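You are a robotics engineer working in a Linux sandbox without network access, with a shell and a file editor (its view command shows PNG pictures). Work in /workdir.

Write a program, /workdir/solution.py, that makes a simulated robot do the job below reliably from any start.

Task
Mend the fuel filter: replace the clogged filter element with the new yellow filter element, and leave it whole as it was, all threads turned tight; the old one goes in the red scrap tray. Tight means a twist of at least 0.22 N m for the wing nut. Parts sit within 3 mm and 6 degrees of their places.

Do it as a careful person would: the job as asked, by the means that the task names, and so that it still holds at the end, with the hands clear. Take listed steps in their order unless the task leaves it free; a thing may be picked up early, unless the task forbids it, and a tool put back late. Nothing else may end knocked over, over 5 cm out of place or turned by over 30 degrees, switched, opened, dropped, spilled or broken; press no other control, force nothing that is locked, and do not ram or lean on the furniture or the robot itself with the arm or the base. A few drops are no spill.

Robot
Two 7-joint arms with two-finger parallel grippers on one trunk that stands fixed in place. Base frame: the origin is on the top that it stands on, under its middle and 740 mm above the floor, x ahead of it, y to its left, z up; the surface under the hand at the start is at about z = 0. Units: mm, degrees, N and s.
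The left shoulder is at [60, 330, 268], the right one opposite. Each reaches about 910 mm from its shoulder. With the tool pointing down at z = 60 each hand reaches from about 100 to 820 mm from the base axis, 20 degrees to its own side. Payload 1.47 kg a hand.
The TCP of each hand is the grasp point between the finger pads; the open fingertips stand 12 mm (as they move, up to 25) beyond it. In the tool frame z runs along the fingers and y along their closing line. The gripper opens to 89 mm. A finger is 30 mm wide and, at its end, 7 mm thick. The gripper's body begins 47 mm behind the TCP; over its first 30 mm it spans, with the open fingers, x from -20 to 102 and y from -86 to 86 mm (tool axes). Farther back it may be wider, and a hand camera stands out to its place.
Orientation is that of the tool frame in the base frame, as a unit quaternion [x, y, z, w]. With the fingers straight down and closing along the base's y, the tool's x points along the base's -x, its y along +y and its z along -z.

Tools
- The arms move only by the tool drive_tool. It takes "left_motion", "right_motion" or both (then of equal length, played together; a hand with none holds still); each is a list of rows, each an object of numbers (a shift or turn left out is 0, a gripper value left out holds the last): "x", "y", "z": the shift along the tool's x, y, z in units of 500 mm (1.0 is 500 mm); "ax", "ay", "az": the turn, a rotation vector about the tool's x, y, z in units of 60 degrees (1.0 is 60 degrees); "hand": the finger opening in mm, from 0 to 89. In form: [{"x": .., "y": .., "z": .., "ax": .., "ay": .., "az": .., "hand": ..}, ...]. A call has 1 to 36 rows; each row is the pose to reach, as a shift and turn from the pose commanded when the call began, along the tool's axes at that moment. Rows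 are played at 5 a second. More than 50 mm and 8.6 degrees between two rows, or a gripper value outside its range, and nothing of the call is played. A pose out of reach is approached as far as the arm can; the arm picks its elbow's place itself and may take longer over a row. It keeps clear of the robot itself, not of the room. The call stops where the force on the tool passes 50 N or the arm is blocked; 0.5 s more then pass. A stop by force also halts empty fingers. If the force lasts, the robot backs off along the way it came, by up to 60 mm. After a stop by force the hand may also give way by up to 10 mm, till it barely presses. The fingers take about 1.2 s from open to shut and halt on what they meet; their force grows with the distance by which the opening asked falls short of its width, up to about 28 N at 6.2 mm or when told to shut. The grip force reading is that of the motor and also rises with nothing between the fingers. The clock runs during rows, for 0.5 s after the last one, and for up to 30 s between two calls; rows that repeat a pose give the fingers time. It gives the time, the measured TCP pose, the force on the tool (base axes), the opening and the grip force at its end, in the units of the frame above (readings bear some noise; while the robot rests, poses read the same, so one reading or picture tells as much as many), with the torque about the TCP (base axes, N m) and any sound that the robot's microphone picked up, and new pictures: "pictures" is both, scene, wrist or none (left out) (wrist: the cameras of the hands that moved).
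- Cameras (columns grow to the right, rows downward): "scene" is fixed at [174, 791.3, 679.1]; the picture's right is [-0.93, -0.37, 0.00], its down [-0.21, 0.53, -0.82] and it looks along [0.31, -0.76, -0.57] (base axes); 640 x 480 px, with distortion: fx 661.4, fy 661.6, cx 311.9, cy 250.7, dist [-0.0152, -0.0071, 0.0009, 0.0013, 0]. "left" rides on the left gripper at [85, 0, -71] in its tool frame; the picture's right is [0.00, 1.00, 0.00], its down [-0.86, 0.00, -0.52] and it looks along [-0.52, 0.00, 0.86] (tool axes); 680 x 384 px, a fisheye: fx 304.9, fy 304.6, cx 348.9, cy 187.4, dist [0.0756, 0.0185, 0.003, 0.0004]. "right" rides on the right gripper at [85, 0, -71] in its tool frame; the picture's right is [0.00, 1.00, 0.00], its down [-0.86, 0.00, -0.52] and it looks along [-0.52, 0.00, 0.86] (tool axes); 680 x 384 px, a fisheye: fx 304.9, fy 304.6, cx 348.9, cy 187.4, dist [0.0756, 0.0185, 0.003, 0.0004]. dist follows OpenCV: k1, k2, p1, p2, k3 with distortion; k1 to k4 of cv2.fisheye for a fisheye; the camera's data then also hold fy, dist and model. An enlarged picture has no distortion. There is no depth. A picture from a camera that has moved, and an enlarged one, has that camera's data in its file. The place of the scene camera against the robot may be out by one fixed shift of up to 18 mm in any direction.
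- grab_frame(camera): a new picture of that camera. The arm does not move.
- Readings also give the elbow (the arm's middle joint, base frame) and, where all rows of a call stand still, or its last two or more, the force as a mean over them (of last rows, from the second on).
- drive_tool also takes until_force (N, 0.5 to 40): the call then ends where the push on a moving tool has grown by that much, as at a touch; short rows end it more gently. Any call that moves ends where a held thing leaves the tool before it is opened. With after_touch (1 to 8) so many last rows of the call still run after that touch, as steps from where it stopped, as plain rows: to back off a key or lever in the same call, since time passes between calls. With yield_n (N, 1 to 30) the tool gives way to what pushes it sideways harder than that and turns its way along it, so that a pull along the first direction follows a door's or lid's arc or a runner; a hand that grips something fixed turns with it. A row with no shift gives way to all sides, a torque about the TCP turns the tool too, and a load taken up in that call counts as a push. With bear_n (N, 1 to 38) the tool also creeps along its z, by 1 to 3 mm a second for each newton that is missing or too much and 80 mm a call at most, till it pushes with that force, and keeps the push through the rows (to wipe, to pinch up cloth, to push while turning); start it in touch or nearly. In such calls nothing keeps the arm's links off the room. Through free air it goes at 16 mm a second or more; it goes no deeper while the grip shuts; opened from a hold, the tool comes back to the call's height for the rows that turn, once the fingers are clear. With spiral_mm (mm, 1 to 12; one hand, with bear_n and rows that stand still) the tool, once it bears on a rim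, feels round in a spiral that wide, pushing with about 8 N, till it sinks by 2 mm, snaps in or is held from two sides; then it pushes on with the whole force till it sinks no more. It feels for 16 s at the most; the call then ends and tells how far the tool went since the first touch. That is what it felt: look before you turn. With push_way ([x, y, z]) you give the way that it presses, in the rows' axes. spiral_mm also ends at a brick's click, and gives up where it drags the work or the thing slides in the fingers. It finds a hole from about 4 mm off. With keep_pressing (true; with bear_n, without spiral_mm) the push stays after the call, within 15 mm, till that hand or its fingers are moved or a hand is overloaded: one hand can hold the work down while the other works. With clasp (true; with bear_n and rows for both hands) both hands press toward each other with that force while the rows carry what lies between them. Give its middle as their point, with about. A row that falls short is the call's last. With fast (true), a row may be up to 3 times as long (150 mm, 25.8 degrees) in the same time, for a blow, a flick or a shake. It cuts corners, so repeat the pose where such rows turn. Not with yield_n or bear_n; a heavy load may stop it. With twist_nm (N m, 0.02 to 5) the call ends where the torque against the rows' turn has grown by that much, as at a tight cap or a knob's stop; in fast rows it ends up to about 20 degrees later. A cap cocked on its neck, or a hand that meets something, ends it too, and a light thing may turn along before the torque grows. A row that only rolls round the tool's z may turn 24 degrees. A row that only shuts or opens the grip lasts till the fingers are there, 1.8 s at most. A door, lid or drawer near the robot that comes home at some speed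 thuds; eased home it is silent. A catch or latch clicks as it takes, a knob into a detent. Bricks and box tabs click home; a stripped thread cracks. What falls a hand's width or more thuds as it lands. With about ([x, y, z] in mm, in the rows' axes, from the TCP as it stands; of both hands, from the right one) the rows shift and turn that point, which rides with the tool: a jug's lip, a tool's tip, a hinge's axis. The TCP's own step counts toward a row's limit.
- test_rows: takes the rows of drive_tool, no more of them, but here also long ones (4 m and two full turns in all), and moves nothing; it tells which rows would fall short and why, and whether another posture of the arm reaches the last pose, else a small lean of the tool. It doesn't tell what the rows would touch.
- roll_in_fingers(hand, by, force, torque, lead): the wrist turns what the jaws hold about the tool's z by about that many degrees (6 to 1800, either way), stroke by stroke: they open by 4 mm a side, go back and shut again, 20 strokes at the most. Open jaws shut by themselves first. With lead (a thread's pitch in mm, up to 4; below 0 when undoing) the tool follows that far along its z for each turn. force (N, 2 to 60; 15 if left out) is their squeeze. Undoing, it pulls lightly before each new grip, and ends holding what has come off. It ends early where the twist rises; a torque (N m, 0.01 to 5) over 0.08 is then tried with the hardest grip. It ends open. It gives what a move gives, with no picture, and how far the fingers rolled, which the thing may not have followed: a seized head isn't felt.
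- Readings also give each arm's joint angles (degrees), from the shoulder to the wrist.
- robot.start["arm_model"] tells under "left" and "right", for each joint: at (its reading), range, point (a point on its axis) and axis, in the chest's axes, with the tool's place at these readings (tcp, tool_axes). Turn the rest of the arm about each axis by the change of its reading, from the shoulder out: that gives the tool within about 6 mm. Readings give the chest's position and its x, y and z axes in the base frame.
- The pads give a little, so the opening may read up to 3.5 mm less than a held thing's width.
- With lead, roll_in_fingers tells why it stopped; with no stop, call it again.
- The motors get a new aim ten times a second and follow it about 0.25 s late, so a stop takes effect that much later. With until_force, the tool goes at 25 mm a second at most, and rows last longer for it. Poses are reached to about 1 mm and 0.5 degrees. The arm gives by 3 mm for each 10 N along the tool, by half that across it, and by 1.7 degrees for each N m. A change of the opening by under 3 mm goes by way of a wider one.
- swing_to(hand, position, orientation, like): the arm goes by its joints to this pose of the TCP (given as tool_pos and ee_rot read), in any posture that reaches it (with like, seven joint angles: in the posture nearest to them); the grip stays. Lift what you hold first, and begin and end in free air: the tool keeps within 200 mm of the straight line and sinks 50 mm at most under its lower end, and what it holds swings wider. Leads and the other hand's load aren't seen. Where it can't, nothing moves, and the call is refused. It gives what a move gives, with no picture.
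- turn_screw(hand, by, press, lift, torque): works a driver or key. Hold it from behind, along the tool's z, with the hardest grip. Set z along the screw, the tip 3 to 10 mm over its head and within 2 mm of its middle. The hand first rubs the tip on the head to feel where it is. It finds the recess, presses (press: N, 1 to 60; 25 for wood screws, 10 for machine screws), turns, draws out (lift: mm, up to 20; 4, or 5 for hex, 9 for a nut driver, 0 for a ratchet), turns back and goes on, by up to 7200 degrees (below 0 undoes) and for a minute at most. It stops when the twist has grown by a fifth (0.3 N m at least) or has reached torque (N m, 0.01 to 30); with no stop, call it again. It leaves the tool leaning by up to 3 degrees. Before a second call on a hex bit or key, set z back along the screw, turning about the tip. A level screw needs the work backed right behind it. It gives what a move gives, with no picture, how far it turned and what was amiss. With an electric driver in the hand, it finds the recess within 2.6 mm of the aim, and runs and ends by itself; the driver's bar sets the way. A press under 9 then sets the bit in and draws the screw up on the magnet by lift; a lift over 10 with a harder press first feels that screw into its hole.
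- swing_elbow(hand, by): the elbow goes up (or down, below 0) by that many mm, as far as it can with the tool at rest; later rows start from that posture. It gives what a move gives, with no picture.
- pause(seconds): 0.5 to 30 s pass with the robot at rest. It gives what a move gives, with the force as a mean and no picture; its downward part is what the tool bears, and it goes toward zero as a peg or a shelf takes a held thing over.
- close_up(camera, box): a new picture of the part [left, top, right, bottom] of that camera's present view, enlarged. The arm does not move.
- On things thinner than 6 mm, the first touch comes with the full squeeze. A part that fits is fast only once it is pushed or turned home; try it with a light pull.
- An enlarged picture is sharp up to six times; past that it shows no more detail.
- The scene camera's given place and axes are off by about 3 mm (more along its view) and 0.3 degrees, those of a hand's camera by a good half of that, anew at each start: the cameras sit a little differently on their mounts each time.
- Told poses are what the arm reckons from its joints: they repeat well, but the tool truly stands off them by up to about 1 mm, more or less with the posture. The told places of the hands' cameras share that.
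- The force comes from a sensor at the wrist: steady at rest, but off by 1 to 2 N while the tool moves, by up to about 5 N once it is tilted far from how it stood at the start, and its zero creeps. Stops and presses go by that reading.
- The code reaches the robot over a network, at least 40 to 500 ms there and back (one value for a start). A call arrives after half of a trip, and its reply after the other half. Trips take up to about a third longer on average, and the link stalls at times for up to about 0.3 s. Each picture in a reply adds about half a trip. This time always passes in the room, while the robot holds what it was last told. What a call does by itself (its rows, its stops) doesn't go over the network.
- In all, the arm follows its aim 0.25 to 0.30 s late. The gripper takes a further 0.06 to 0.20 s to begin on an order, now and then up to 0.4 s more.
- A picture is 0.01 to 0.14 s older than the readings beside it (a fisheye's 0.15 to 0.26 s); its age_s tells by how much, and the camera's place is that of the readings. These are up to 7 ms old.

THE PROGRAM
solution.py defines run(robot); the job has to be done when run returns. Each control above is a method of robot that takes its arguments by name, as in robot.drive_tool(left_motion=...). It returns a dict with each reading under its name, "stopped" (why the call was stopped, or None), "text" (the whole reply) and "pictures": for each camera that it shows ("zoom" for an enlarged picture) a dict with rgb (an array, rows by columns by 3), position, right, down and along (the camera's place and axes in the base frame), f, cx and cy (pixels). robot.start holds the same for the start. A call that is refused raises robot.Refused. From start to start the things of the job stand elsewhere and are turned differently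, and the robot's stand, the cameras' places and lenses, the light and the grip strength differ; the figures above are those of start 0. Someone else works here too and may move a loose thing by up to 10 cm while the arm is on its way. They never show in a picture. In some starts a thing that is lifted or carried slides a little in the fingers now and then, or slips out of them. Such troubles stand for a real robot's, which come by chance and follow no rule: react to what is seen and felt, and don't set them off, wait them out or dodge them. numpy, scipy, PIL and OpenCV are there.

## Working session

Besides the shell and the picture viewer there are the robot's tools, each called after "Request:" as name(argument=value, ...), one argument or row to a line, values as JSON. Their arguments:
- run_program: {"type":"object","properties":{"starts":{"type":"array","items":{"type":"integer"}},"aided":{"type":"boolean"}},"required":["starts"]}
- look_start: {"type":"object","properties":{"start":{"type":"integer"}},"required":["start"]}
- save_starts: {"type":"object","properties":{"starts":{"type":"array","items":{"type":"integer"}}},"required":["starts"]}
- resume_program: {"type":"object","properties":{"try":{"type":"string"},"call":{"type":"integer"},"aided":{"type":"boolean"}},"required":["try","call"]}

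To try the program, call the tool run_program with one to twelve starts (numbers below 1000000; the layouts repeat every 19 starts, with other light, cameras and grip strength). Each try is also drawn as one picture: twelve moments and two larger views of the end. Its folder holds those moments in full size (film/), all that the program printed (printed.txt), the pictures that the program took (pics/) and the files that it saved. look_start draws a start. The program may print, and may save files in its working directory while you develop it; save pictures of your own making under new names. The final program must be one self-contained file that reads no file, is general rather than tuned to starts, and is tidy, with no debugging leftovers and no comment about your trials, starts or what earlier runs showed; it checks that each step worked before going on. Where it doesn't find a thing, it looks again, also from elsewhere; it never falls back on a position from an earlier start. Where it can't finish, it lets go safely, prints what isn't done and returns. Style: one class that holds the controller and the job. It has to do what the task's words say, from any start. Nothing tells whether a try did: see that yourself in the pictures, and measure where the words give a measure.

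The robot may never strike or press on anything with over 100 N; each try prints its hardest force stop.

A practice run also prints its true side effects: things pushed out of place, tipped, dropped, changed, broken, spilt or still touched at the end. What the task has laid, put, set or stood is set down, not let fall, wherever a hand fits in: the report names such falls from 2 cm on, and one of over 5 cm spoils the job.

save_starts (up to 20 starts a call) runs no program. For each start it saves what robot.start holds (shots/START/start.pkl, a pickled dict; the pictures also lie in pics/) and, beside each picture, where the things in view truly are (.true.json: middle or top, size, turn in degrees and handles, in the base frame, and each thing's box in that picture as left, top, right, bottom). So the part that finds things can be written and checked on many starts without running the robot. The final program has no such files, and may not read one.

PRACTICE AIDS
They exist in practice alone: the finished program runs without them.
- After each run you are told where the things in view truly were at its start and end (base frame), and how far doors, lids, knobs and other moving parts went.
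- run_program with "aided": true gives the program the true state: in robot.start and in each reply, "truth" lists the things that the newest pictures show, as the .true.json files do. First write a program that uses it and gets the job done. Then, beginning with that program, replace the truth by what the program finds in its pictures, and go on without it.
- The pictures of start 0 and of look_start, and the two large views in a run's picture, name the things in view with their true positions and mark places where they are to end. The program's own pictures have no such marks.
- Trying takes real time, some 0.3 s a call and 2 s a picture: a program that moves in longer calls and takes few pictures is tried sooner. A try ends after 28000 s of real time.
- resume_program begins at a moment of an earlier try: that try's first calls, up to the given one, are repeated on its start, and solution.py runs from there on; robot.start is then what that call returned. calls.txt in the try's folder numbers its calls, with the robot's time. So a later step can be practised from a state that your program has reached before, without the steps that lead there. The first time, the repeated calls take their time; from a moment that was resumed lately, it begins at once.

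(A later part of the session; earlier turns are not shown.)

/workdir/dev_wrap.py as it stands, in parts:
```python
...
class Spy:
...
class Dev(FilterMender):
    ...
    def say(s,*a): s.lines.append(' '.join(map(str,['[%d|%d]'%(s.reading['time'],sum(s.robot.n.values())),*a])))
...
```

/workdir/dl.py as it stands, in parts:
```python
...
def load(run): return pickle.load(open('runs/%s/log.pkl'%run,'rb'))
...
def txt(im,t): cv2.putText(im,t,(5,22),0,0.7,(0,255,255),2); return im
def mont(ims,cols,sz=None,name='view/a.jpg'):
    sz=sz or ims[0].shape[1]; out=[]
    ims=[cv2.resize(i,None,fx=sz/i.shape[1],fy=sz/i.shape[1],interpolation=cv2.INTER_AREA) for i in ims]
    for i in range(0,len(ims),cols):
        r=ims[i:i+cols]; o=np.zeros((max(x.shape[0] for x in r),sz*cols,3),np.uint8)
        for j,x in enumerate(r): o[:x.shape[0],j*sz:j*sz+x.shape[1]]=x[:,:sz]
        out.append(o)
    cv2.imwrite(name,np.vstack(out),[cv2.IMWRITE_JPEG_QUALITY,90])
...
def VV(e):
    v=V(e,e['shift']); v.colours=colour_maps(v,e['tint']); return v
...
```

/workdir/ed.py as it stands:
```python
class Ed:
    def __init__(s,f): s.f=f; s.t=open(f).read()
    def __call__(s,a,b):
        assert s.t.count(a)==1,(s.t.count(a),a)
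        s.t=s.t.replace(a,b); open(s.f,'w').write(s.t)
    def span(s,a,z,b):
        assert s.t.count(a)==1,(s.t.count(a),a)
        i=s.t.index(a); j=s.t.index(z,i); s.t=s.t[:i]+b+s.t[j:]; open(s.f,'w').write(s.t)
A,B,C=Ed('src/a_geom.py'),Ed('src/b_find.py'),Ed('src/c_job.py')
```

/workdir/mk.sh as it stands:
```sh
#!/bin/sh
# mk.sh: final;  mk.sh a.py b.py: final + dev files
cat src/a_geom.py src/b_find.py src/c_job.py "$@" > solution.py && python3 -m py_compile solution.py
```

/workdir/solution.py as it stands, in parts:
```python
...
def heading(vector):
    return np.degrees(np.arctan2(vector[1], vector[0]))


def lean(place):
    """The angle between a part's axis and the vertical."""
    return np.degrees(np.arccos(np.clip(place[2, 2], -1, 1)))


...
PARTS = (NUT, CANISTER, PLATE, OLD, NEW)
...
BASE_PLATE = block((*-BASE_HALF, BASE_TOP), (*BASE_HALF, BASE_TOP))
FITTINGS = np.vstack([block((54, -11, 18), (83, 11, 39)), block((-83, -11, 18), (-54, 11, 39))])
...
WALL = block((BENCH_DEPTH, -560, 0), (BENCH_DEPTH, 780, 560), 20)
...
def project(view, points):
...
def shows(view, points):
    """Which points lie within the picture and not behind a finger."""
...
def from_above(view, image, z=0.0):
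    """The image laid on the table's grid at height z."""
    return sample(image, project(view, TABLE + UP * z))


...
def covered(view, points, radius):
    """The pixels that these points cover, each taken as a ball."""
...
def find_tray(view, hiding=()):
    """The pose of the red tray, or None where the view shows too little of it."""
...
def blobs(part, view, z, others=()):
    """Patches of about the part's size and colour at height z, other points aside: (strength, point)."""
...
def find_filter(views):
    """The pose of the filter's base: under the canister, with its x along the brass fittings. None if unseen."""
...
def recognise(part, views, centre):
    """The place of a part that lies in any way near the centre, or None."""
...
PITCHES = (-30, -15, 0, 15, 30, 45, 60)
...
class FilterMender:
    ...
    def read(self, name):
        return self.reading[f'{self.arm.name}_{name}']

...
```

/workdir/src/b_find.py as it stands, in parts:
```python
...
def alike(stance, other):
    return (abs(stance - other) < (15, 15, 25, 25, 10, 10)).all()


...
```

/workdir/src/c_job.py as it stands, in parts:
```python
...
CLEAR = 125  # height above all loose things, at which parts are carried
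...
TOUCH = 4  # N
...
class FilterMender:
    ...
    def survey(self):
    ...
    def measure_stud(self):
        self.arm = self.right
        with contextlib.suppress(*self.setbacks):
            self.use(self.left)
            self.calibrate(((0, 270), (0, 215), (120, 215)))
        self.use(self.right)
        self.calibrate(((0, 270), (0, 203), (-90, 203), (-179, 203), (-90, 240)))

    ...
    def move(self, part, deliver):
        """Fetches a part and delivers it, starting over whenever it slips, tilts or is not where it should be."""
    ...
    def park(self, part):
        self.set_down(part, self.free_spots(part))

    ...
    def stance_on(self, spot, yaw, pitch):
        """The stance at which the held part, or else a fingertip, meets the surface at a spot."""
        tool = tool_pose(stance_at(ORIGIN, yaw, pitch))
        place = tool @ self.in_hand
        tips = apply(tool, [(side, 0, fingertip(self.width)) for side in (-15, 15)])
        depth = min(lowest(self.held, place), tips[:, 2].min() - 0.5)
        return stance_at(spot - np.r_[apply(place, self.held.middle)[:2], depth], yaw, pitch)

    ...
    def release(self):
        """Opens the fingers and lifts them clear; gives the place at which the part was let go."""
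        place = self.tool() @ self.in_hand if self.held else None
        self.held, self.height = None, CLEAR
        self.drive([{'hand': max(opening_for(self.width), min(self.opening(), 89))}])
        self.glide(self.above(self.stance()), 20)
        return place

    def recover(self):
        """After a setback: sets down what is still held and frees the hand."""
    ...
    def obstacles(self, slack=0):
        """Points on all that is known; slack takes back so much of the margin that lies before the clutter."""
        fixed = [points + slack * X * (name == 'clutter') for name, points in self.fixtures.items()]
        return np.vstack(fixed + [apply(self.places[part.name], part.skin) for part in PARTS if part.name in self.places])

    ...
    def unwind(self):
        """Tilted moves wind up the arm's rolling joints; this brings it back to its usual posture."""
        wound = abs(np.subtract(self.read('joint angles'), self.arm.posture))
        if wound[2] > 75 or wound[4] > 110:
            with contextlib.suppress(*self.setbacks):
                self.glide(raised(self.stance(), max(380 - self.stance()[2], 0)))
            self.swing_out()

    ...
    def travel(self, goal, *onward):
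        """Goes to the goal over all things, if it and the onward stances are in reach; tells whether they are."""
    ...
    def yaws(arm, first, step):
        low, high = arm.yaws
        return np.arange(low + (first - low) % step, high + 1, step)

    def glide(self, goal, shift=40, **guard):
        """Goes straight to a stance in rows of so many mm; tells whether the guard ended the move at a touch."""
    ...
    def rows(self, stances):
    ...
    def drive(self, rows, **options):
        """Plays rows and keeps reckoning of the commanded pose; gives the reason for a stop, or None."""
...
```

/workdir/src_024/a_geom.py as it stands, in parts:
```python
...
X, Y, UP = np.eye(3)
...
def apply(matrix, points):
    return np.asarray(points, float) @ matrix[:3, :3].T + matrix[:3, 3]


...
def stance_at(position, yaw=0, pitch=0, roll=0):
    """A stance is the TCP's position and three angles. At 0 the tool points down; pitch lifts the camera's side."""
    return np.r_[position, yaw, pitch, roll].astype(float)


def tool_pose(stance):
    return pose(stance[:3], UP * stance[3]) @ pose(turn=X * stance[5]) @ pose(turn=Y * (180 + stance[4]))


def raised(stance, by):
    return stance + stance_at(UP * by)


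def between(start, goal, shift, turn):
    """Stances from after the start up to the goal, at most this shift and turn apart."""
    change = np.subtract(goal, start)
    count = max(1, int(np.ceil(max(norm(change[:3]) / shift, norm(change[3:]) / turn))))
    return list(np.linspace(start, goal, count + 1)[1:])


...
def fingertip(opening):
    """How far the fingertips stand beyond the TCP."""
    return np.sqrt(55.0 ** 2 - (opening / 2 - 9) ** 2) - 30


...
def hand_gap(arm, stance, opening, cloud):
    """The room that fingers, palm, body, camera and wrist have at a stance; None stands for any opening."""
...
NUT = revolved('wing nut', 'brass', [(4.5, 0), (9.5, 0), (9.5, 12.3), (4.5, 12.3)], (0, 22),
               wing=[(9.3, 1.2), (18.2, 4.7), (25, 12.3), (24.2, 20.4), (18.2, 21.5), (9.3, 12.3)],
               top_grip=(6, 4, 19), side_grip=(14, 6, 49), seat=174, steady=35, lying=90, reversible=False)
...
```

```bash
cd /workdir && cat > e1.py <<'EOF'
from ed import *
C('''                    self.failed_grips.append(stance)
                    self.drive([{'hand': 0}])
                    if self.glide(raised(stance, -25), 4, until_force=TOUCH) and self.stance()[2] < stance[2] + 6:
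                        self.glide(raised(self.stance(), -1.5))
                        self.glide(self.stance() + stance_at(way), 3, until_force=10)
''','''                    self.failed_grips, self.raked_at = [], self.raked_at + [stance[:3]]
                    self.drive([{'hand': 0}])
                    if self.glide(raised(stance, -25), 4, until_force=TOUCH) and self.stance()[2] < stance[2] + 10:
                        here = self.stance()
                        self.drive(self.rows(between(here, here + stance_at(way), 3, 1)), bear_n=TOUCH, until_force=20)
''')
C('''                corner = tool_pose(stance_at((*(middle - back * ahead)[:2], z), yaw, pitch))
                stance = stance_at(apply(corner, (15 * np.sign(pitch), 0, -fingertip(0))), yaw, pitch)
''','''                tips = tool_pose(stance_at((*(middle - back * ahead)[:2], z), yaw, pitch))
                stance = stance_at(apply(tips, -fingertip(0) * UP) + 15 * abs(tips[2, 0]) * UP, yaw, pitch)
''')
C("repeats = sum(norm(stance[:3] - other[:3]) < 20 for other in self.failed_grips)","repeats = sum(norm(stance[:3] - other) < 20 for other in self.raked_at)")
C("self.failed_grips = []\n\n","self.failed_grips, self.raked_at = [], []\n\n")
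C("        self.failed_grips.clear()\n","        self.failed_grips, self.raked_at = [], []\n")
C("failures = sum(alike(stance, other) for other in self.failed_grips)","failures = sum(same_grip(stance, other) for other in self.failed_grips)")
B('''def strain(arm''','''def same_grip(stance, other):
    """Whether two stances put the fingers in about the same places, however the hand leans."""
    return norm(stance[:2] - other[:2]) < 28 and abs(np.sin(np.radians(stance[3] - other[3]))) < 0.4


def strain(arm''')
C("for _ in range(14):","for _ in range(20):")
C("""yaws=(-285, 45), posture=[35, -15, 5, 105, 0, 95, -140],
""","""span=(-600, 450), yaws=(-285, 45),
                      posture=[35, -15, 5, 105, 0, 95, -140],
""")
C("""yaws=(-15, 285), posture=[55, -55, -30, 120, -25, 105, -145],
""","""span=(-100, 800), yaws=(-15, 285),
                     posture=[55, -55, -30, 120, -25, 105, -145],
""")
C('''        if self.height == CLEAR:
            self.unwind()
''','''        if not self.arm.span[0] < goal[1] < self.arm.span[1]:  # farther across, the arms would lock each other in
            return False
        if self.height == CLEAR:
            self.unwind()
''')
C('''        fixed = [points + slack * X * (name == 'clutter') for name, points in self.fixtures.items()]
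''','''        fixed = [points + slack * X * (name == 'clutter') * (points[:, 2:] > 30) for name, points in self.fixtures.items()]
''')
C("takes back so much of the margin that lies before the clutter","takes back so much of the margin before tall clutter")
d=Ed('dev_wrap.py')
d("s.say('  raked',r,s.stance().round())","s.say('  raked',r and r[:70],s.stance().round(),[round(500*rows[-1][k]) for k in 'xyz'])")
d("        elif r and s.held:","        elif r and not s.held: s.say('  touch',s.stance().round())\n        elif r and s.held:")
EOF
python3 e1.py; grep -n "self.use(arm)" src/c_job.py
cat > y5.py <<'EOF'
def run(robot):
    d=Dev(Spy(robot))
    try:
        d.survey(); d.measure_stud()
        for xy,yaw in (((42,46),-20),((-40,-48),-120),((48,-42),-60)):
            def drop(p):
                at=apply(d.filter,(*xy,0))
                for y in sorted(d.yaws(d.arm,0,15),key=lambda y:abs(y-yaw)):
                    for pitch in (0,15,-15,30,-30):
                        st=d.stance_on(at+UP*40,y,pitch)
                        if hand_gap(d.arm,st,32,d.obstacles())>3 and d.travel(raised(st,170),st):
                            d.glide(st,10,until_force=4); d.say('DROP',st.round()); d.release(); return
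                d.say('nodrop'); d.park(p)
            try: d.move(NUT,drop)
            except Exception as e: d.say('FAILED',repr(e)); d.recover(); break
        else: d.move(NUT,d.park)
    except Exception: traceback.print_exc()
    d.say(d.robot.n); pickle.dump(d.log,open('log.pkl','wb')); open('log.txt','w').write('\n'.join(d.lines)+'\n')
    raise SystemError('drill only')
EOF
./mk.sh dev_wrap.py y5.py
```

```text
275:                    self.use(arm)
316:                self.use(arm)
465:            self.use(arm)
564:                    self.use(arm)
```

Request:
run_program(
  starts=[7],
  aided=true,
)

```text
start 7: the program crashed; ended at 1086 s after 550 calls; force stops 0; side effects: none; picture: runs/028_start7/film.png
truly, at the start (base frame, mm): yellow filter element middle [168.0, 243.0, 36.0], turned 1.0 degrees; filter canister middle [255.0, 30.0, 108.0], turned -90.0 degrees; wing nut middle [255.0, 30.0, 177.0], turned -90.0 degrees; red scrap tray top [255.0, -255.0, 4.0], turned -90.0 degrees; leaflet middle [550.0, 80.0, 133.0], turned -75.0 degrees
truly, at the end (base frame, mm): yellow filter element middle [168.0, 243.0, 36.0], turned 1.0 degrees; filter canister middle [255.0, 31.0, 108.0], turned -90.0 degrees; wing nut middle [401.0, -150.0, 11.0], turned 180.0 degrees; red scrap tray top [255.0, -255.0, 4.0], turned -90.0 degrees; scrap tray middle [255.0, -255.0, 18.0], turned -90.0 degrees; leaflet middle [550.0, 80.0, 133.0], turned -75.0 degrees; work gloves middle [583.0, -392.0, 13.0], turned -78.0 degrees
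Trying again: the fingers missed the wing nut.
Traceback (most recent call last):
  File "solution.py", line 1539, in run
    raise SystemError('drill only')
SystemError: drill only
```

```bash
cd /workdir; cut -c1-170 runs/028_start7/log.txt | head -90
```

```text
[0|0] SWING [67.6, -30.5, -25.7, 103.8, -13.1, 103.8, -138.1]
[9|7] SWING [51.4, -15.1, -13.3, 97.8, -3.5, 96.9, -141.9]
[37|32] filter [255.6  30.8] -93 shift [ 0.3 -1.2 -1. ] tray [ 253. -257.] new ([167.6, 245.2, 36.0], 0.0, 0) ([168.0, 243.0, 36.0], 0.0, 0, 1.0)
[70|63] filter [255.1  30.5] -93 shift [-0.7  0.1  3. ] tray [ 253. -257.] new ([167.6, 245.2, 36.0], 0.0, 0) ([168.0, 243.0, 36.0], 0.0, 0, 1.0)
[72|65] grip wing nut right [255.0, 30.0, 193.0, -90.0, 0.0, 0.0] 19
[169|95]   touch foot 173.4 [-0.0, -0.0, 0.0]
[194|107] DROP [305. -20.  70. -45.  30.   0.]
[218|125]   examine right [304.0, -28.0, 18.0] ([298.0, -26.2, 24.2], 10.0, 49) ([298.0, -27.0, 24.0], 3.0, 48, -20.0)
[218|125] grip wing nut right False 19
[218|125] RAKE ([298.0, -26.2, 24.2], 10.0, 49)
[254|133]   touch [ 295.  -30.   55. -255.  -15.   -0.]
[257|134]   raked None [ 333.  -48.   38. -255.  -15.   -0.] [31, -32, -8]
[269|145]   examine right [324.0, -41.0, 24.0] ([319.3, -29.0, 19.3], 0.0, 93) ([319.0, -30.0, 19.0], -6.0, 93, 44.0)
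[269|145] grip wing nut right False 19
[269|145] RAKE ([319.3, -29.0, 19.3], 0.0, 93)
[298|149]   touch [ 315.  -27.   70. -210.   -0.   -0.]
[302|150]   raked None [ 354.  -49.   48. -210.   -0.    0.] [45, 0, 0]
[314|161]   examine right [345.0, -44.0, 19.0] ([319.3, -29.0, 19.2], 0.0, 93) ([319.0, -30.0, 19.0], -6.0, 93, 44.0)
[314|161] grip wing nut right False 19
[314|161] RAKE ([319.3, -29.0, 19.2], 0.0, 93)
[348|169]   touch [320. -46.  52. -75.  60.   0.]
[352|170]   raked None [354. -48.  40. -75.  60.   0.] [-16, 32, -27]
[365|181]   examine right [345.0, -44.0, 19.0] ([331.1, -28.6, 9.5], 0.0, 90) ([331.0, -29.0, 9.0], -7.0, 90, 45.0)
[365|181] grip wing nut right False 19
[365|181] RAKE ([331.1, -28.6, 9.5], 0.0, 90)
[401|189]   touch [ 326.  -29.   42. -225.   -0.    0.]
[405|190]   raked None [ 370.  -29.   42. -225.   -0.   -0.] [32, -32, 0]
[416|201]   examine right [361.0, -29.0, 9.0] ([372.9, -27.0, 9.7], 0.0, 89) ([372.0, -27.0, 9.0], -7.0, 90, 46.0)
[428|203] grip wing nut right [375.0, -29.0, 23.0, -224.0, 0.0, 0.0] 49
[450|218]   over [390.0, -90.0, 25.0, -180.0, 60.0, 0.0] [29, 11, 26, 155, -117, 56, 162]
[453|221]   touch foot 1.0 [0.0, 1.0, 2.0]
[467|233]   examine right [400.0, -90.0, 15.0] ([395.2, -90.3, 10.8], 0.0, 0) ([395.0, -91.0, 11.0], 0.0, 0, 74.0)
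[480|235] grip wing nut right [395.0, -90.0, 27.0, -106.0, 0.0, 0.0] 19
[492|242] SETBACK the fingers missed the wing nut
[509|259]   examine right [364.0, -4.0, 18.0] ([364.2, -5.1, 10.8], -0.0, 0) ([364.0, -6.0, 11.0], 0.0, 0, 74.0)
[522|261] grip wing nut right [364.0, -5.0, 27.0, -107.0, 0.0, 0.0] 19
[553|276] DROP [206.  76.  69. -45. -15.   0.]
[569|293]   examine right [208.0, 72.0, 18.0] ([206.7, 75.7, 20.8], 10.0, 0) ([207.0, 75.0, 21.0], 10.0, 0, 137.0)
[569|293] grip wing nut right False 19
[569|293] RAKE ([206.7, 75.7, 20.8], 10.0, 0)
[600|299]   touch [206.  76.  55. -30. -15.  -0.]
[604|300]   raked None [168.  98.  47. -30. -15.  -0.] [43, 0, -12]
[617|311]   examine right [181.0, 91.0, 21.0] ([174.3, 75.6, 9.9], 0.0, 88) ([175.0, 75.0, 9.0], -7.0, 90, 104.0)
[635|315] grip wing nut right [163.0, 73.0, 23.0, 13.0, 0.0, 0.0] 49
[671|351]   over [400.0, -156.0, 30.0, -90.0, 60.0, 0.0] [55, 28, -57, 145, 89, 83, -160]
[675|354]   touch foot 0.7 [1.0, 1.0, -0.0]
[689|366]   examine right [401.0, -150.0, 15.0] ([401.8, -177.1, 10.8], 0.0, 0) ([402.0, -177.0, 11.0], 0.0, 0, -113.0)
[703|368] grip wing nut right [402.0, -177.0, 27.0, -113.0, 0.0, 0.0] 19
[732|382] DROP [ 207.  -22.   70. -120.   30.    0.]
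[752|398]   examine right [196.0, -12.0, 18.0] ([200.6, -3.3, 21.1], 10.0, 91) ([201.0, -4.0, 19.0], 2.0, 90, -129.0)
[752|398] grip wing nut right False 19
[752|398] RAKE ([200.6, -3.3, 21.1], 10.0, 91)
[782|404]   touch [ 202.  -13.   55. -105.   30.    0.]
[786|405]   raked None [ 166.  -26.   39. -105.   30.    0.] [-28, -32, -16]
[791|407] SWING [148.9, -43.5, -35.7, 120.2, 135.1, -75.3, -135.2]
[807|418]   examine right [175.0, -18.0, 21.0] ([201.7, -0.1, 20.4], 10.0, 89) ([202.0, -1.0, 19.0], 2.0, 90, -129.0)
[807|418] grip wing nut right False 19
[807|418] RAKE ([201.7, -0.1, 20.4], 10.0, 89)
[846|427]   touch [193.   9.  50. -30. -30.  -0.]
[850|428]   raked None [175. -32.  43. -30. -30.  -0.] [0, -45, 0]
[868|443]   examine right [187.0, -26.0, 20.0] ([197.3, -18.9, 21.3], 10.0, 90) ([197.0, -20.0, 19.0], 0.0, 90, -132.0)
[868|443] grip wing nut right False 19
[868|443] RAKE ([197.3, -18.9, 21.3], 10.0, 90)
[903|452]   touch [212. -34.  53. -60.  60.   0.]
[906|453]   raked None [166. -44.  44. -60.  60.   0.] [0, -45, 0]
[919|464]   examine right [171.0, -34.0, 21.0] ([178.4, -27.9, 9.5], 0.0, 90) ([179.0, -28.0, 9.0], -7.0, 90, -124.0)
[919|464] grip wing nut right False 19
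[919|464] RAKE ([178.4, -27.9, 9.5], 0.0, 90)
[952|470]   touch [184. -34.  44. -90.  15.  -0.]
[956|471]   raked None [139. -33.  42. -90.  15.   0.] [0, -45, 0]
[967|482]   examine right [148.0, -28.0, 10.0] ([134.0, -19.0, 9.6], 0.0, 89) ([134.0, -20.0, 9.0], -7.0, 90, -126.0)
[982|484] grip wing nut right [131.0, -17.0, 23.0, -36.0, 0.0, 0.0] 49
[1020|512]   over [400.0, -160.0, 25.0, -90.0, 60.0, 0.0] [28, 19, -30, 145, 83, 71, -161]
[1023|515]   touch foot 0.9 [0.0, 1.0, 0.0]
[1037|527]   examine right [399.0, -150.0, 15.0] ([399.5, -157.7, 10.8], -0.0, 0) ([399.0, -158.0, 11.0], 0.0, 0, 164.0)
[1051|529] grip wing nut right [399.0, -158.0, 27.0, -16.0, 0.0, 0.0] 19
[1072|542]   over [400.0, -150.0, 27.0, 0.0, -0.0, 0.0] [31, -10, -3, 141, -1, 49, -151]
[1082|546]   touch foot -0.2 [0.0, 1.0, 0.0]
[1086|550] {'swing_to': 3, 'drive_tool': 308, 'pause': 69, 'grab_frame': 8, 'test_rows': 102, 'close_up': 60}
```

```bash
cd /workdir && ./mk.sh && awk 'length>120{print FILENAME":"FNR": "length}' src/*.py | tr '\n' ' '; echo; python3 - <<'EOF'
import ast,re
s=open('solution.py').read(); t=ast.parse(s)
names=[n.name for n in ast.walk(t) if isinstance(n,ast.FunctionDef)]+[x.id for n in t.body if isinstance(n,ast.Assign) for x in ast.walk(n) if isinstance(x,ast.Name) and isinstance(x.ctx,ast.Store)]
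print('unused',[n for n in set(names) if len(re.findall(r'\b'+n+r'\b',s))<2])
for f in ast.walk(t):
    if isinstance(f,ast.FunctionDef):
        st={x.id for x in ast.walk(f) if isinstance(x,ast.Name) and isinstance(x.ctx,ast.Store)}|{a.arg for a in f.args.args}
        ld={x.id for x in ast.walk(f) if isinstance(x,ast.Name) and isinstance(x.ctx,ast.Load)}
        if st-ld-{'_'}: print(f.name,st-ld-{'_'})
EOF
awk 'length>120{print FILENAME":"FNR": "$0}' src/*.py
```

```text
src/a_geom.py:350: 121 src/a_geom.py:351: 122 src/a_geom.py:380: 123 src/b_find.py:33: 125 src/b_find.py:156: 127 src/c_job.py:338: 126 src/c_job.py:529: 123 src/c_job.py:530: 121 src/c_job.py:580: 132 src/c_job.py:606: 123 src/c_job.py:607: 122 
unused ['__init__']
src/a_geom.py:350:             slope = 100 * np.array([((project(view, points + m / 100) - pixels) * normals).sum(axis=1) for m in motions])
src/a_geom.py:351:             step = max(np.sqrt(((spread @ slope) ** 2).sum(axis=0).mean()) / 12, 0.6, view.focal[0] * 0.0003 * len(views))
src/a_geom.py:380:     """One view leaves the distance in doubt: slides a place along its ray to agree with the expected one on these axes."""
src/b_find.py:33:     return ndimage.binary_erosion(seen, iterations=2, border_value=1) & (from_above(view, covered(view, hiding, 12), z) == 0)
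src/b_find.py:156:     layers = np.dstack([view.colours[part.colour], (gx * gx - gy * gy).sum(axis=2) / power, 2 * (gx * gy).sum(axis=2) / power])
src/c_job.py:338:             for (back, z, length, near), yaw, pitch in itertools.product((on_top, behind), self.yaws(arm, turn, 45), PITCHES):
src/c_job.py:529:         """Where a lost part may be: on the stud, at clear patches of its colour, at faint ones, or close by the filter."""
src/c_job.py:530:         stud, last, faint = apply(self.filter, UP * (part.seat + part.height / 2 + part.size / 5)), self.stance()[:2], []
src/c_job.py:580:             if shows(lens, apply(to_lens, point + 20 * np.array([X, Y, -X, -Y]))).all() and hand_gap(arm, stance, None, cloud) > 20:
src/c_job.py:606:         fixed = [points + slack * X * (name == 'clutter') * (points[:, 2:] > 30) for name, points in self.fixtures.items()]
src/c_job.py:607:         return np.vstack(fixed + [apply(self.places[part.name], part.skin) for part in PARTS if part.name in self.places])
```

```bash
cd /workdir && cat > e1.py <<'EOF'
from ed import *
A('''            slope = 100 * np.array([((project(view, points + m / 100) - pixels) * normals).sum(axis=1) for m in motions])
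            step = max(np.sqrt(((spread @ slope) ** 2).sum(axis=0).mean()) / 12, 0.6, view.focal[0] * 0.0003 * len(views))
''','''            slope = 100 * ((project(view, points + np.array(motions) / 100) - pixels) * normals).sum(axis=2)
            doubt = np.sqrt(((spread @ slope) ** 2).sum(axis=0).mean())
            step = max(doubt / 12, 0.6, view.focal[0] * 0.0003 * len(views))
''')
A('''"""One view leaves the distance in doubt: slides a place along its ray to agree with the expected one on these axes."""''',
  '''"""One view leaves the distance in doubt: slides a place along its ray to match the expected one on the axes."""''')
B('''    return ndimage.binary_erosion(seen, iterations=2, border_value=1) & (from_above(view, covered(view, hiding, 12), z) == 0)
''','''    hidden = from_above(view, covered(view, hiding, 12), z) > 0
    return ndimage.binary_erosion(seen, iterations=2, border_value=1) & ~hidden
''')
B('''    layers = np.dstack([view.colours[part.colour], (gx * gx - gy * gy).sum(axis=2) / power, 2 * (gx * gy).sum(axis=2) / power])
''','''    straight, slanted = (gx * gx - gy * gy).sum(axis=2) / power, 2 * (gx * gy).sum(axis=2) / power
    layers = np.dstack([view.colours[part.colour], straight, slanted])
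''')
C('''            on_top = 5, skin[:, 2].max(), 45, cloud
            behind = ((middle - skin) @ ahead).max() + 20, skin[:, 2].min() + 1, 60, np.vstack([cloud, skin])
            for (back, z, length, near), yaw, pitch in itertools.product((on_top, behind), self.yaws(arm, turn, 45), PITCHES):
''','''            kinds = [(5, skin[:, 2].max(), 45, cloud),
                     (((middle - skin) @ ahead).max() + 20, skin[:, 2].min() + 1, 60, np.vstack([cloud, skin]))]
            for (back, z, length, near), yaw, pitch in itertools.product(kinds, self.yaws(arm, turn, 45), PITCHES):
''')
C('''        """Where a lost part may be: on the stud, at clear patches of its colour, at faint ones, or close by the filter."""
        stud, last, faint = apply(self.filter, UP * (part.seat + part.height / 2 + part.size / 5)), self.stance()[:2], []
''','''        """Where a lost part may be: on the stud, at clear patches of its colour, at faint ones, or by the filter."""
        stud = apply(self.filter, UP * (part.seat + part.height / 2 + part.size / 5))
        last, faint = self.stance()[:2], []
''')
C('''            if shows(lens, apply(to_lens, point + 20 * np.array([X, Y, -X, -Y]))).all() and hand_gap(arm, stance, None, cloud) > 20:
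''','''            in_view = shows(lens, apply(to_lens, point + 20 * np.array([X, Y, -X, -Y]))).all()
            if in_view and hand_gap(arm, stance, None, cloud) > 20:
''')
C('''        fixed = [points + slack * X * (name == 'clutter') * (points[:, 2:] > 30) for name, points in self.fixtures.items()]
        return np.vstack(fixed + [apply(self.places[part.name], part.skin) for part in PARTS if part.name in self.places])
''','''        clutter = self.fixtures['clutter']
        fixed = {**self.fixtures, 'clutter': clutter + slack * X * (clutter[:, 2:] > 30)}
        return np.vstack([*fixed.values(), *self.skins()])

    def skins(self):
        """Points on each part whose place is known."""
        return [apply(self.places[part.name], part.skin) for part in PARTS if part.name in self.places]
''')
C("self.fixtures = {'wall': WALL}","self.fixtures = {'wall': WALL, 'clutter': np.empty((0, 3))}")
C('''            hiding = [apply(view.tool @ self.in_hand, self.held.skin)] if self.held else []
            hiding += [apply(self.places[part.name], part.skin) for part in PARTS if part.name in self.places]
            tray = find_tray(view, np.vstack(hiding))
''','''            carried = [apply(view.tool @ self.in_hand, self.held.skin)] if self.held else []
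            tray = find_tray(view, np.vstack(carried + self.skins()))
''')
C('''        fixed = {'brass': FITTINGS, 'dark': BASE_PLATE}.get(part.colour, np.empty((0, 3)))
        others = [apply(self.filter, fixed), self.fixtures['clutter'][self.fixtures['clutter'][:, 2] > 50]]
        others += [apply(self.places[other.name], other.skin) for other in PARTS if other.name in self.places]
        return [(strength, point) for strength, point in blobs(part, view, part.size / 3, np.vstack(others))
''','''        fixed = {'brass': FITTINGS, 'dark': BASE_PLATE}.get(part.colour, np.empty((0, 3)))
        clutter = self.fixtures['clutter']
        others = np.vstack([apply(self.filter, fixed), clutter[clutter[:, 2] > 50], *self.skins()])
        return [(strength, point) for strength, point in blobs(part, view, part.size / 3, others)
''')
EOF
python3 e1.py; ./mk.sh; awk 'length>120{print FILENAME":"FNR": "$0}' src/*.py; wc -l solution.py; cp -r src src_029
cat > t28.py <<'EOF'
from dl import *
L=load('028_start7'); vs=[VV(e) for e in L[:4]]
b=find_filter(vs); print(b[:2,3].round(1),heading(b[:,0])); t=find_tray(vs[3],np.zeros((1,3))); print(t[:2,3])
ev=[e for e in L if e['tag']=='close_views'][:2]
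P=recognise(NUT,[VV(e) for e in ev],np.array([304,-28,18.])); print(apply(P,NUT.middle).round(1),lean(P))
EOF
python3 t28.py
```

```text
1471 solution.py
[253.3  30.3] -92.99999999999999
[ 252. -256.]
[298.  -26.2  22.3] 48.86066699279578
```

Request:
run_program(
  starts=[2017,2012,2001],
  aided=false,
)

```text
start 2017: the program ran to its end; ended at 838 s after 477 calls; force stops 0; side effects: none; picture: runs/029_start2017/film.png
truly, at the start (base frame, mm): yellow filter element middle [177.0, 318.0, 36.0], turned -22.0 degrees; filter canister middle [305.0, 130.0, 108.0], turned -90.0 degrees; wing nut middle [305.0, 130.0, 177.0], turned -90.0 degrees; red scrap tray top [305.0, -155.0, 4.0], turned -90.0 degrees; leaflet middle [524.0, 349.0, 133.0], turned -77.0 degrees
truly, at the end (base frame, mm): yellow filter element middle [305.0, 131.0, 94.0], turned -127.0 degrees; filter canister middle [306.0, 130.0, 108.0], turned -90.0 degrees; wing nut middle [305.0, 130.0, 177.0], turned -89.0 degrees; clogged filter element middle [310.0, -157.0, 40.0], turned -90.0 degrees; red scrap tray top [305.0, -155.0, 4.0], turned -90.0 degrees; leaflet middle [524.0, 349.0, 133.0], turned -77.0 degrees; scrap tray middle [305.0, -155.0, 18.0], turned -90.0 degrees
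The filter is mended.

start 2012: the program ran to its end; ended at 779 s after 422 calls; force stops 0; side effects: none; picture: runs/029_start2012/film.png
truly, at the start (base frame, mm): yellow filter element middle [198.0, 323.0, 36.0], turned 118.0 degrees; filter canister middle [305.0, 130.0, 108.0], turned -90.0 degrees; wing nut middle [305.0, 130.0, 177.0], turned -90.0 degrees; red scrap tray top [305.0, -155.0, 4.0], turned -90.0 degrees; leaflet middle [575.0, 334.0, 133.0], turned -106.0 degrees; scrap tray middle [305.0, -155.0, 18.0], turned -90.0 degrees
truly, at the end (base frame, mm): yellow filter element middle [305.0, 131.0, 94.0], turned 177.0 degrees; filter canister middle [306.0, 129.0, 108.0], turned -92.0 degrees; wing nut middle [305.0, 130.0, 177.0], turned -91.0 degrees; clogged filter element middle [305.0, -154.0, 40.0], turned -90.0 degrees; red scrap tray top [305.0, -155.0, 4.0], turned -90.0 degrees; leaflet middle [575.0, 334.0, 133.0], turned -106.0 degrees; scrap tray middle [305.0, -155.0, 18.0], turned -90.0 degrees
Trying again: the fingers missed the spring plate.
The filter is mended.

start 2001: the program ran to its end; ended at 875 s after 539 calls; force stops 0; side effects: none; picture: runs/029_start2001/film.png
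truly, at the start (base frame, mm): yellow filter element middle [387.0, 196.0, 36.0], turned -100.0 degrees; filter canister middle [305.0, 80.0, 108.0], turned -90.0 degrees; wing nut middle [305.0, 80.0, 177.0], turned -90.0 degrees; red scrap tray top [305.0, -205.0, 4.0], turned -90.0 degrees; scrap tray middle [305.0, -205.0, 18.0], turned -90.0 degrees; leaflet middle [601.0, 266.0, 133.0], turned -98.0 degrees
truly, at the end (base frame, mm): yellow filter element middle [305.0, 80.0, 94.0], turned -101.0 degrees; filter canister middle [306.0, 81.0, 108.0], turned -89.0 degrees; wing nut middle [305.0, 80.0, 177.0], turned 67.0 degrees; clogged filter element middle [306.0, -204.0, 40.0], turned -90.0 degrees; red scrap tray top [305.0, -205.0, 4.0], turned -90.0 degrees; scrap tray middle [305.0, -205.0, 18.0], turned -90.0 degrees
Trying again: the canister slipped out of the fingers.
Trying again: the spring plate slipped out of the fingers.
Trying again: the spring plate slipped out of the fingers.
Trying again: the spring plate slipped out of the fingers.
The filter is mended.
```

View /workdir/runs/029_start2001/film.png

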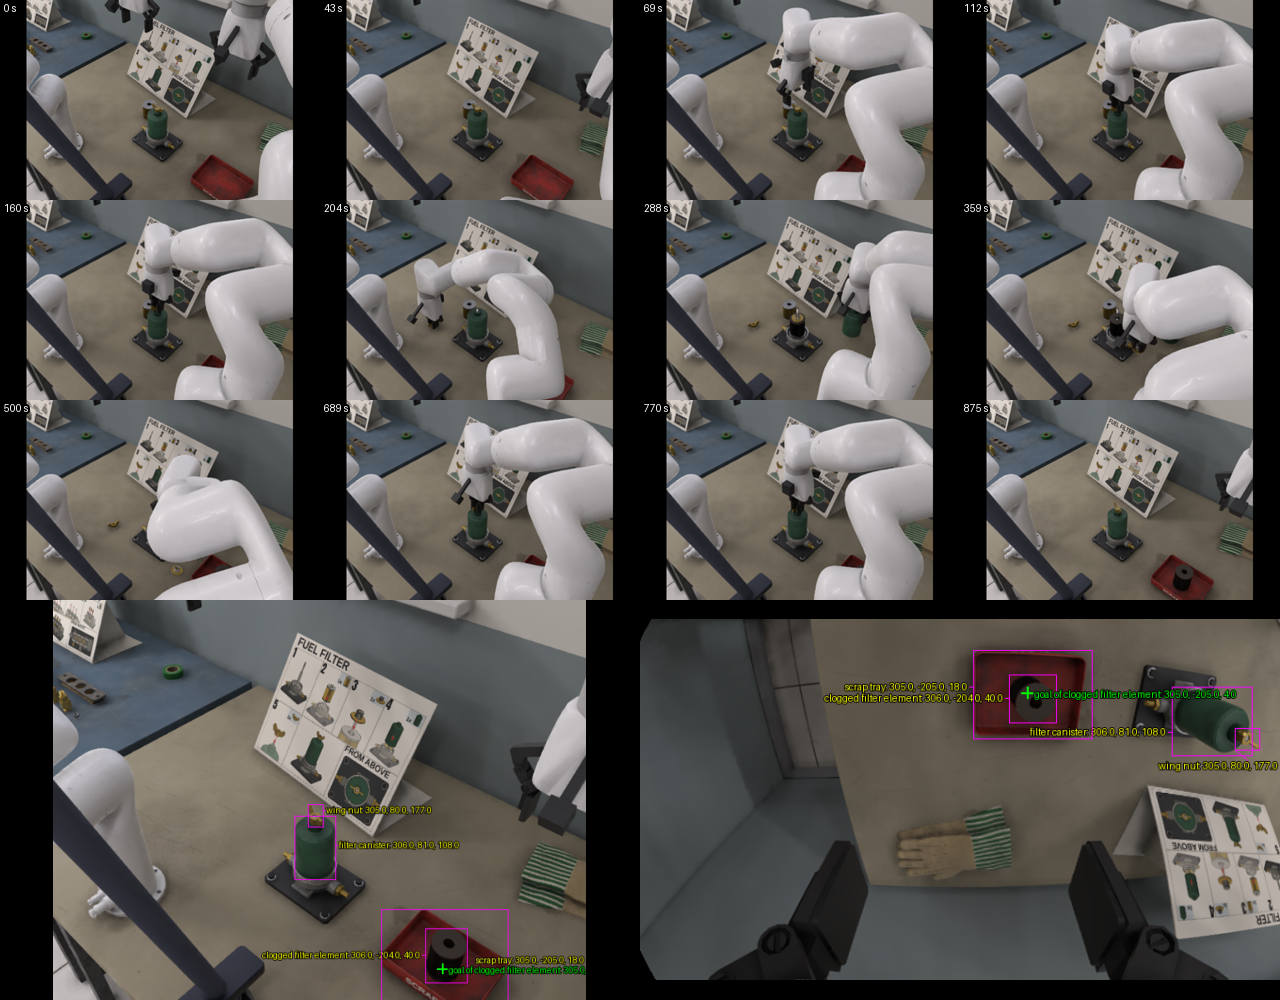

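```bash
cd /workdir && cat t20.py; ls runs/029_start2001/pics/*.png | wc -l; cat runs/029_start2001/printed.txt; ls runs/029_start2001/pics/*.png | sed 's/.*\///; s/.png//' | tr '\n' ' '
```

```text
import sys,json
from dl import *
run=sys.argv[1]; fs=sorted(glob.glob('runs/%s/pics/*.png'%run))[int(sys.argv[2]):][:int(sys.argv[3]) if len(sys.argv)>3 else 12]
ims=[]
for f in fs:
    j=json.load(open(f[:-3]+'json')); print(f.split('/')[-1],np.round(j['position']),np.round(j['along'],2))
    ims.append(txt(cv2.imread(f),f.split('/')[-1]))
mont(ims,4,380)
78
Trying again: the canister slipped out of the fingers.
Trying again: the spring plate slipped out of the fingers.
Trying again: the spring plate slipped out of the fingers.
Trying again: the spring plate slipped out of the fingers.
The filter is mended.
000_left 000_right 000_scene 004_left 008_left 013_right 016_right 024_zoom 029_zoom 036_zoom 044_zoom 050_zoom 057_zoom 064_zoom 071_zoom 077_zoom 124_zoom 130_zoom 137_zoom 145_zoom 153_zoom 158_zoom 167_right 172_zoom 178_zoom 183_zoom 191_zoom 195_zoom 202_zoom 207_zoom 214_zoom 219_zoom 228_right 233_zoom 238_zoom 244_zoom 253_zoom 257_zoom 263_zoom 271_zoom 278_zoom 285_right 289_zoom 295_zoom 301_zoom 308_zoom 313_zoom 322_zoom 329_zoom 342_right 347_zoom 352_zoom 358_zoom 370_right 376_zoom 381_zoom 386_zoom 395_zoom 400_zoom 404_zoom 409_zoom 415_zoom 422_zoom 427_zoom 436_zoom 443_zoom 451_zoom 457_zoom 464_zoom 469_zoom 556_zoom 560_zoom 564_right 568_right 572_right 578_zoom 583_zoom 589_right 
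```

```bash
cd /workdir && rm -f view/a.jpg; cat > t29.py <<'EOF'
from dl import *
run=sys.argv[1]; T={int(l.split()[0]):l.split()[1] for l in open('runs/%s/calls.txt'%run) if l[0].isdigit()}
fs=[f for f in sorted(glob.glob('runs/%s/pics/*.png'%run)) if any(int(a.split('-')[0])<=int(f.split('/')[-1][:3])<=int(a.split('-')[1]) for a in sys.argv[2:])]
ims=[]
for f in fs:
    j=json.load(open(f[:-3]+'json')); n=int(f.split('/')[-1][:3])
    im=cv2.imread(f); im=cv2.resize(im,None,fx=320/im.shape[1],fy=320/im.shape[1],interpolation=cv2.INTER_AREA)
    ims.append(txt(im,'%d %s'%(n,','.join('%d'%v for v in j['position']))))
mont(ims,6,320)
EOF
python3 t29.py 029_start2001 207-263 322-404 457-469 556-560
```

```text
(no output)
```

View /workdir/view/a.jpg

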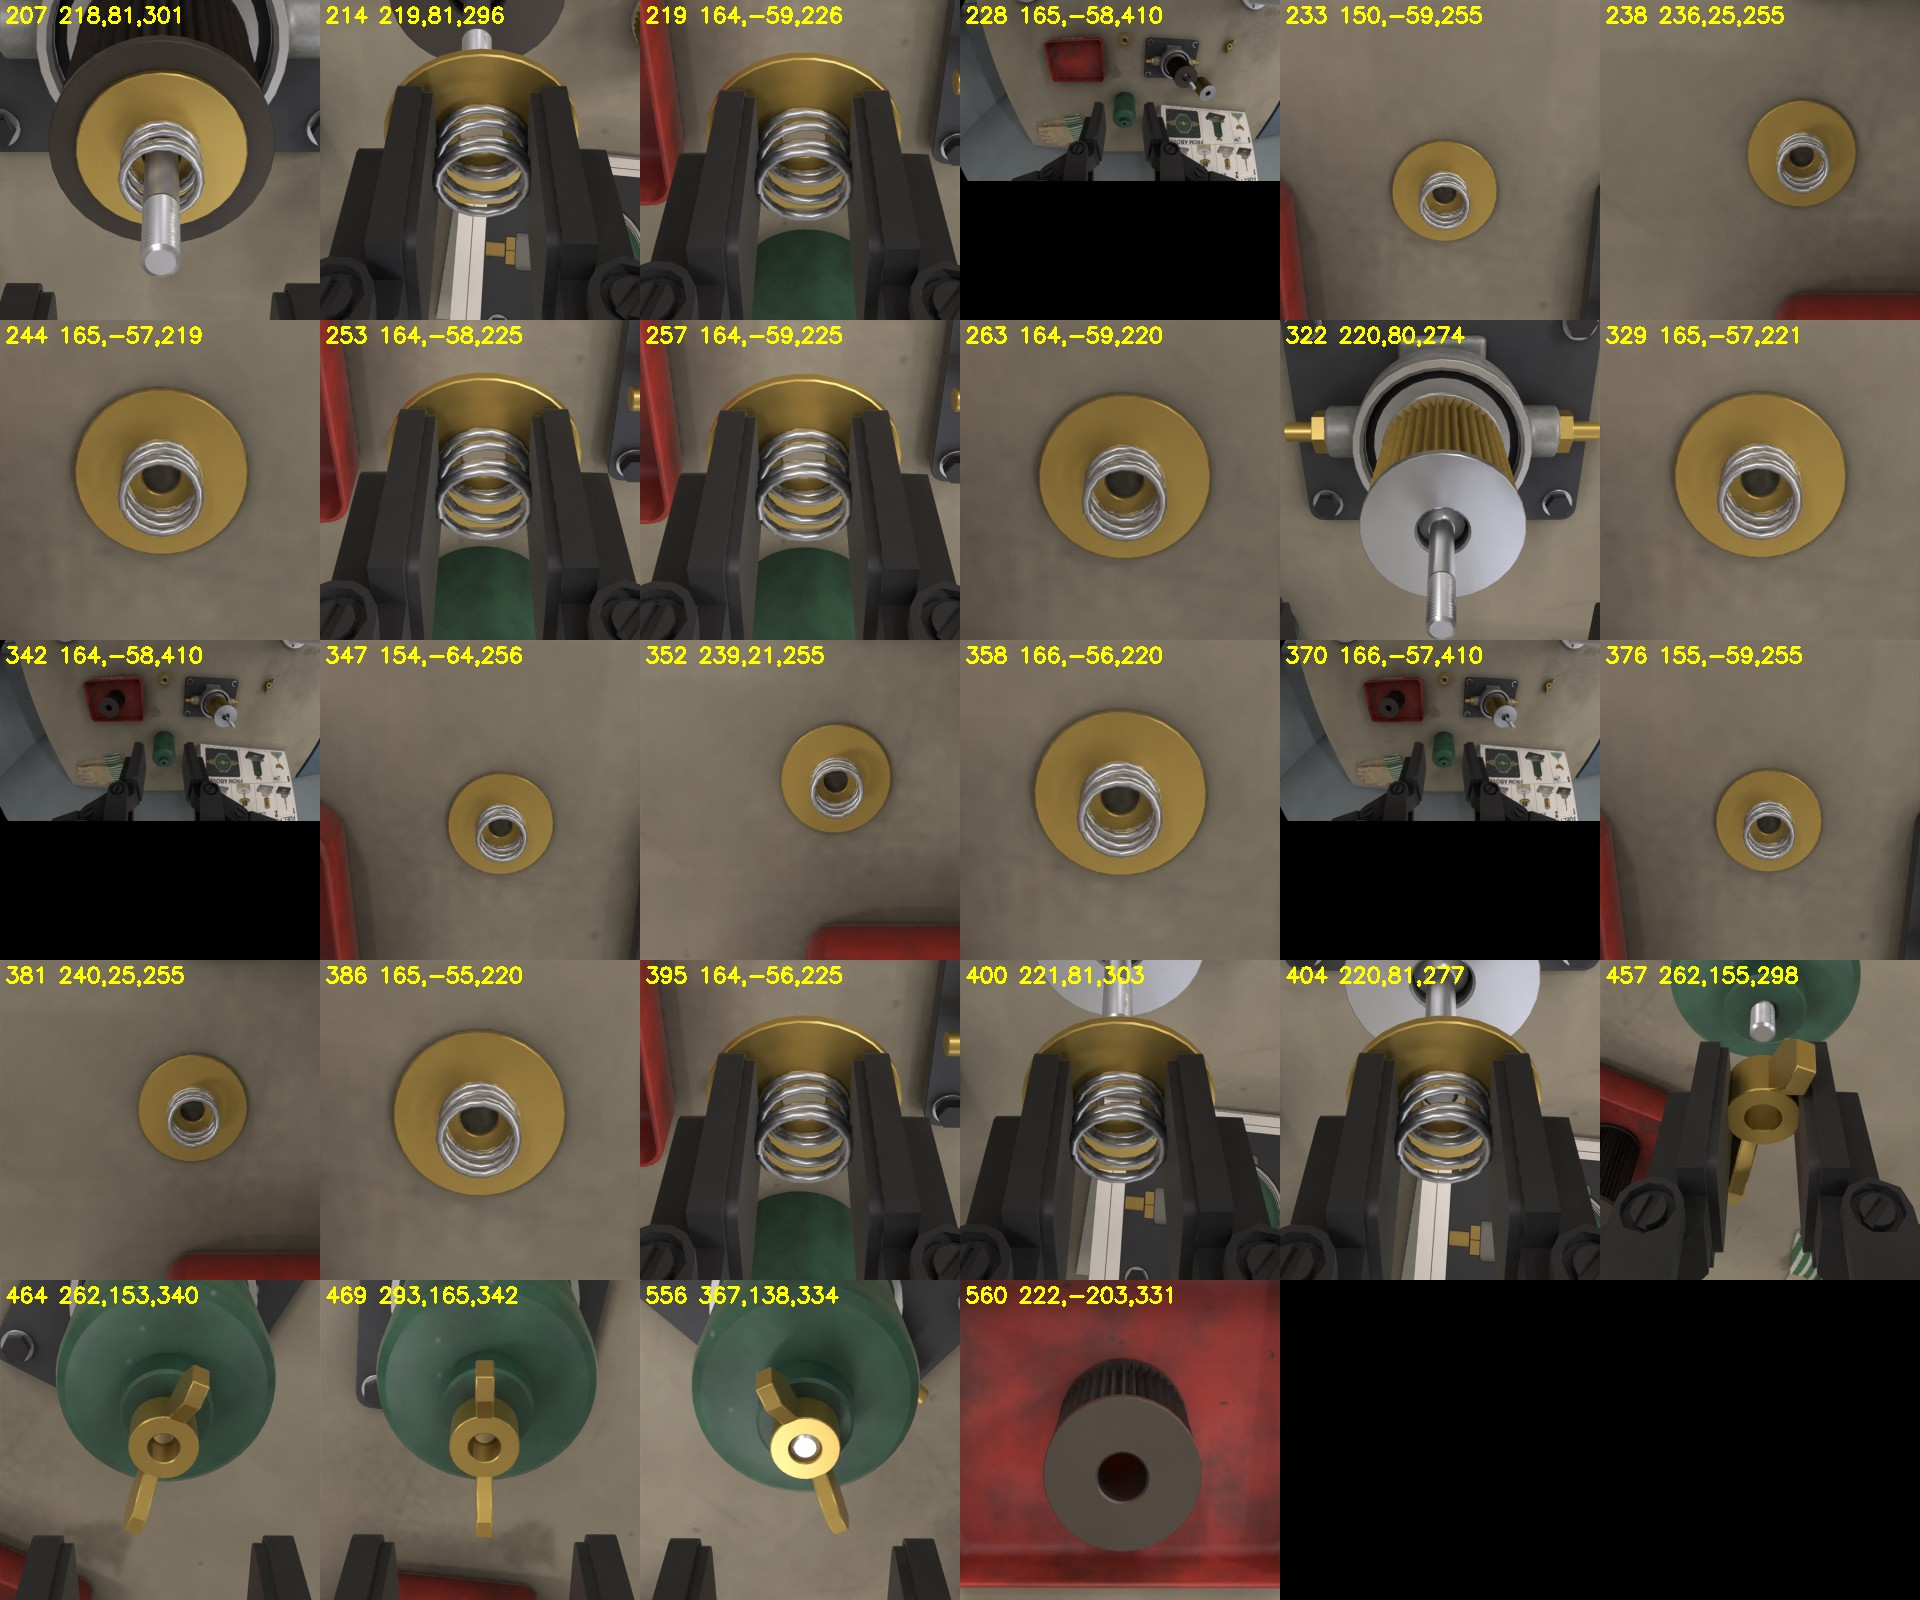

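```bash
cd /workdir && sed -n '218,228p;328,342p;357,370p;385,396p' runs/029_start2001/calls.txt | tr '\n' ';'; echo; grep -c . runs/029_start2012/calls.txt;  ls runs/029_start2012/pics/*.png | sed 's/.*\///; s/.png//' | tr '\n' ' '
```

```text
218 359.3 s test_rows;219 360.1 s drive_tool;220 361.2 s pause;221 361.3 s close_up;222 366.6 s drive_tool;223 369.6 s drive_tool;224 370.8 s drive_tool;225 372.6 s drive_tool;226 373.7 s pause;227 373.8 s close_up;228 374.7 s test_rows;328 526.8 s grab_frame;329 527.3 s test_rows;330 528.7 s drive_tool;331 530.5 s drive_tool;332 531.6 s pause;333 531.7 s close_up;334 532.0 s test_rows;335 535.0 s drive_tool;336 535.8 s drive_tool;337 536.9 s pause;338 537.0 s close_up;339 541.7 s test_rows;340 544.9 s drive_tool;341 546.5 s drive_tool;342 547.6 s pause;357 569.0 s drive_tool;358 571.0 s drive_tool;359 572.1 s pause;360 572.2 s close_up;361 577.6 s drive_tool;362 578.8 s drive_tool;363 580.2 s drive_tool;364 581.3 s pause;365 581.4 s close_up;366 583.2 s test_rows;367 585.0 s drive_tool;368 586.6 s drive_tool;369 587.7 s pause;370 587.8 s close_up;385 617.8 s drive_tool;386 619.3 s drive_tool;387 620.5 s drive_tool;388 621.9 s drive_tool;389 623.0 s pause;390 623.1 s close_up;391 623.6 s test_rows;392 624.4 s drive_tool;393 626.1 s drive_tool;394 627.3 s drive_tool;395 629.1 s drive_tool;396 630.2 s pause;
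422
000_left 000_right 000_scene 005_left 009_left 014_right 017_right 025_zoom 030_zoom 038_zoom 047_zoom 052_zoom 060_zoom 067_zoom 074_zoom 080_zoom 126_zoom 131_zoom 138_zoom 146_zoom 154_zoom 159_zoom 166_zoom 171_zoom 178_zoom 184_zoom 190_zoom 198_zoom 206_zoom 212_right 216_zoom 223_zoom 237_zoom 244_zoom 250_zoom 258_zoom 266_zoom 278_right 283_zoom 288_zoom 294_zoom 302_zoom 308_zoom 314_zoom 319_zoom 327_zoom 332_zoom 337_zoom 343_zoom 350_zoom 359_zoom 363_zoom 370_zoom 375_zoom 459_zoom 463_zoom 470_right 
```

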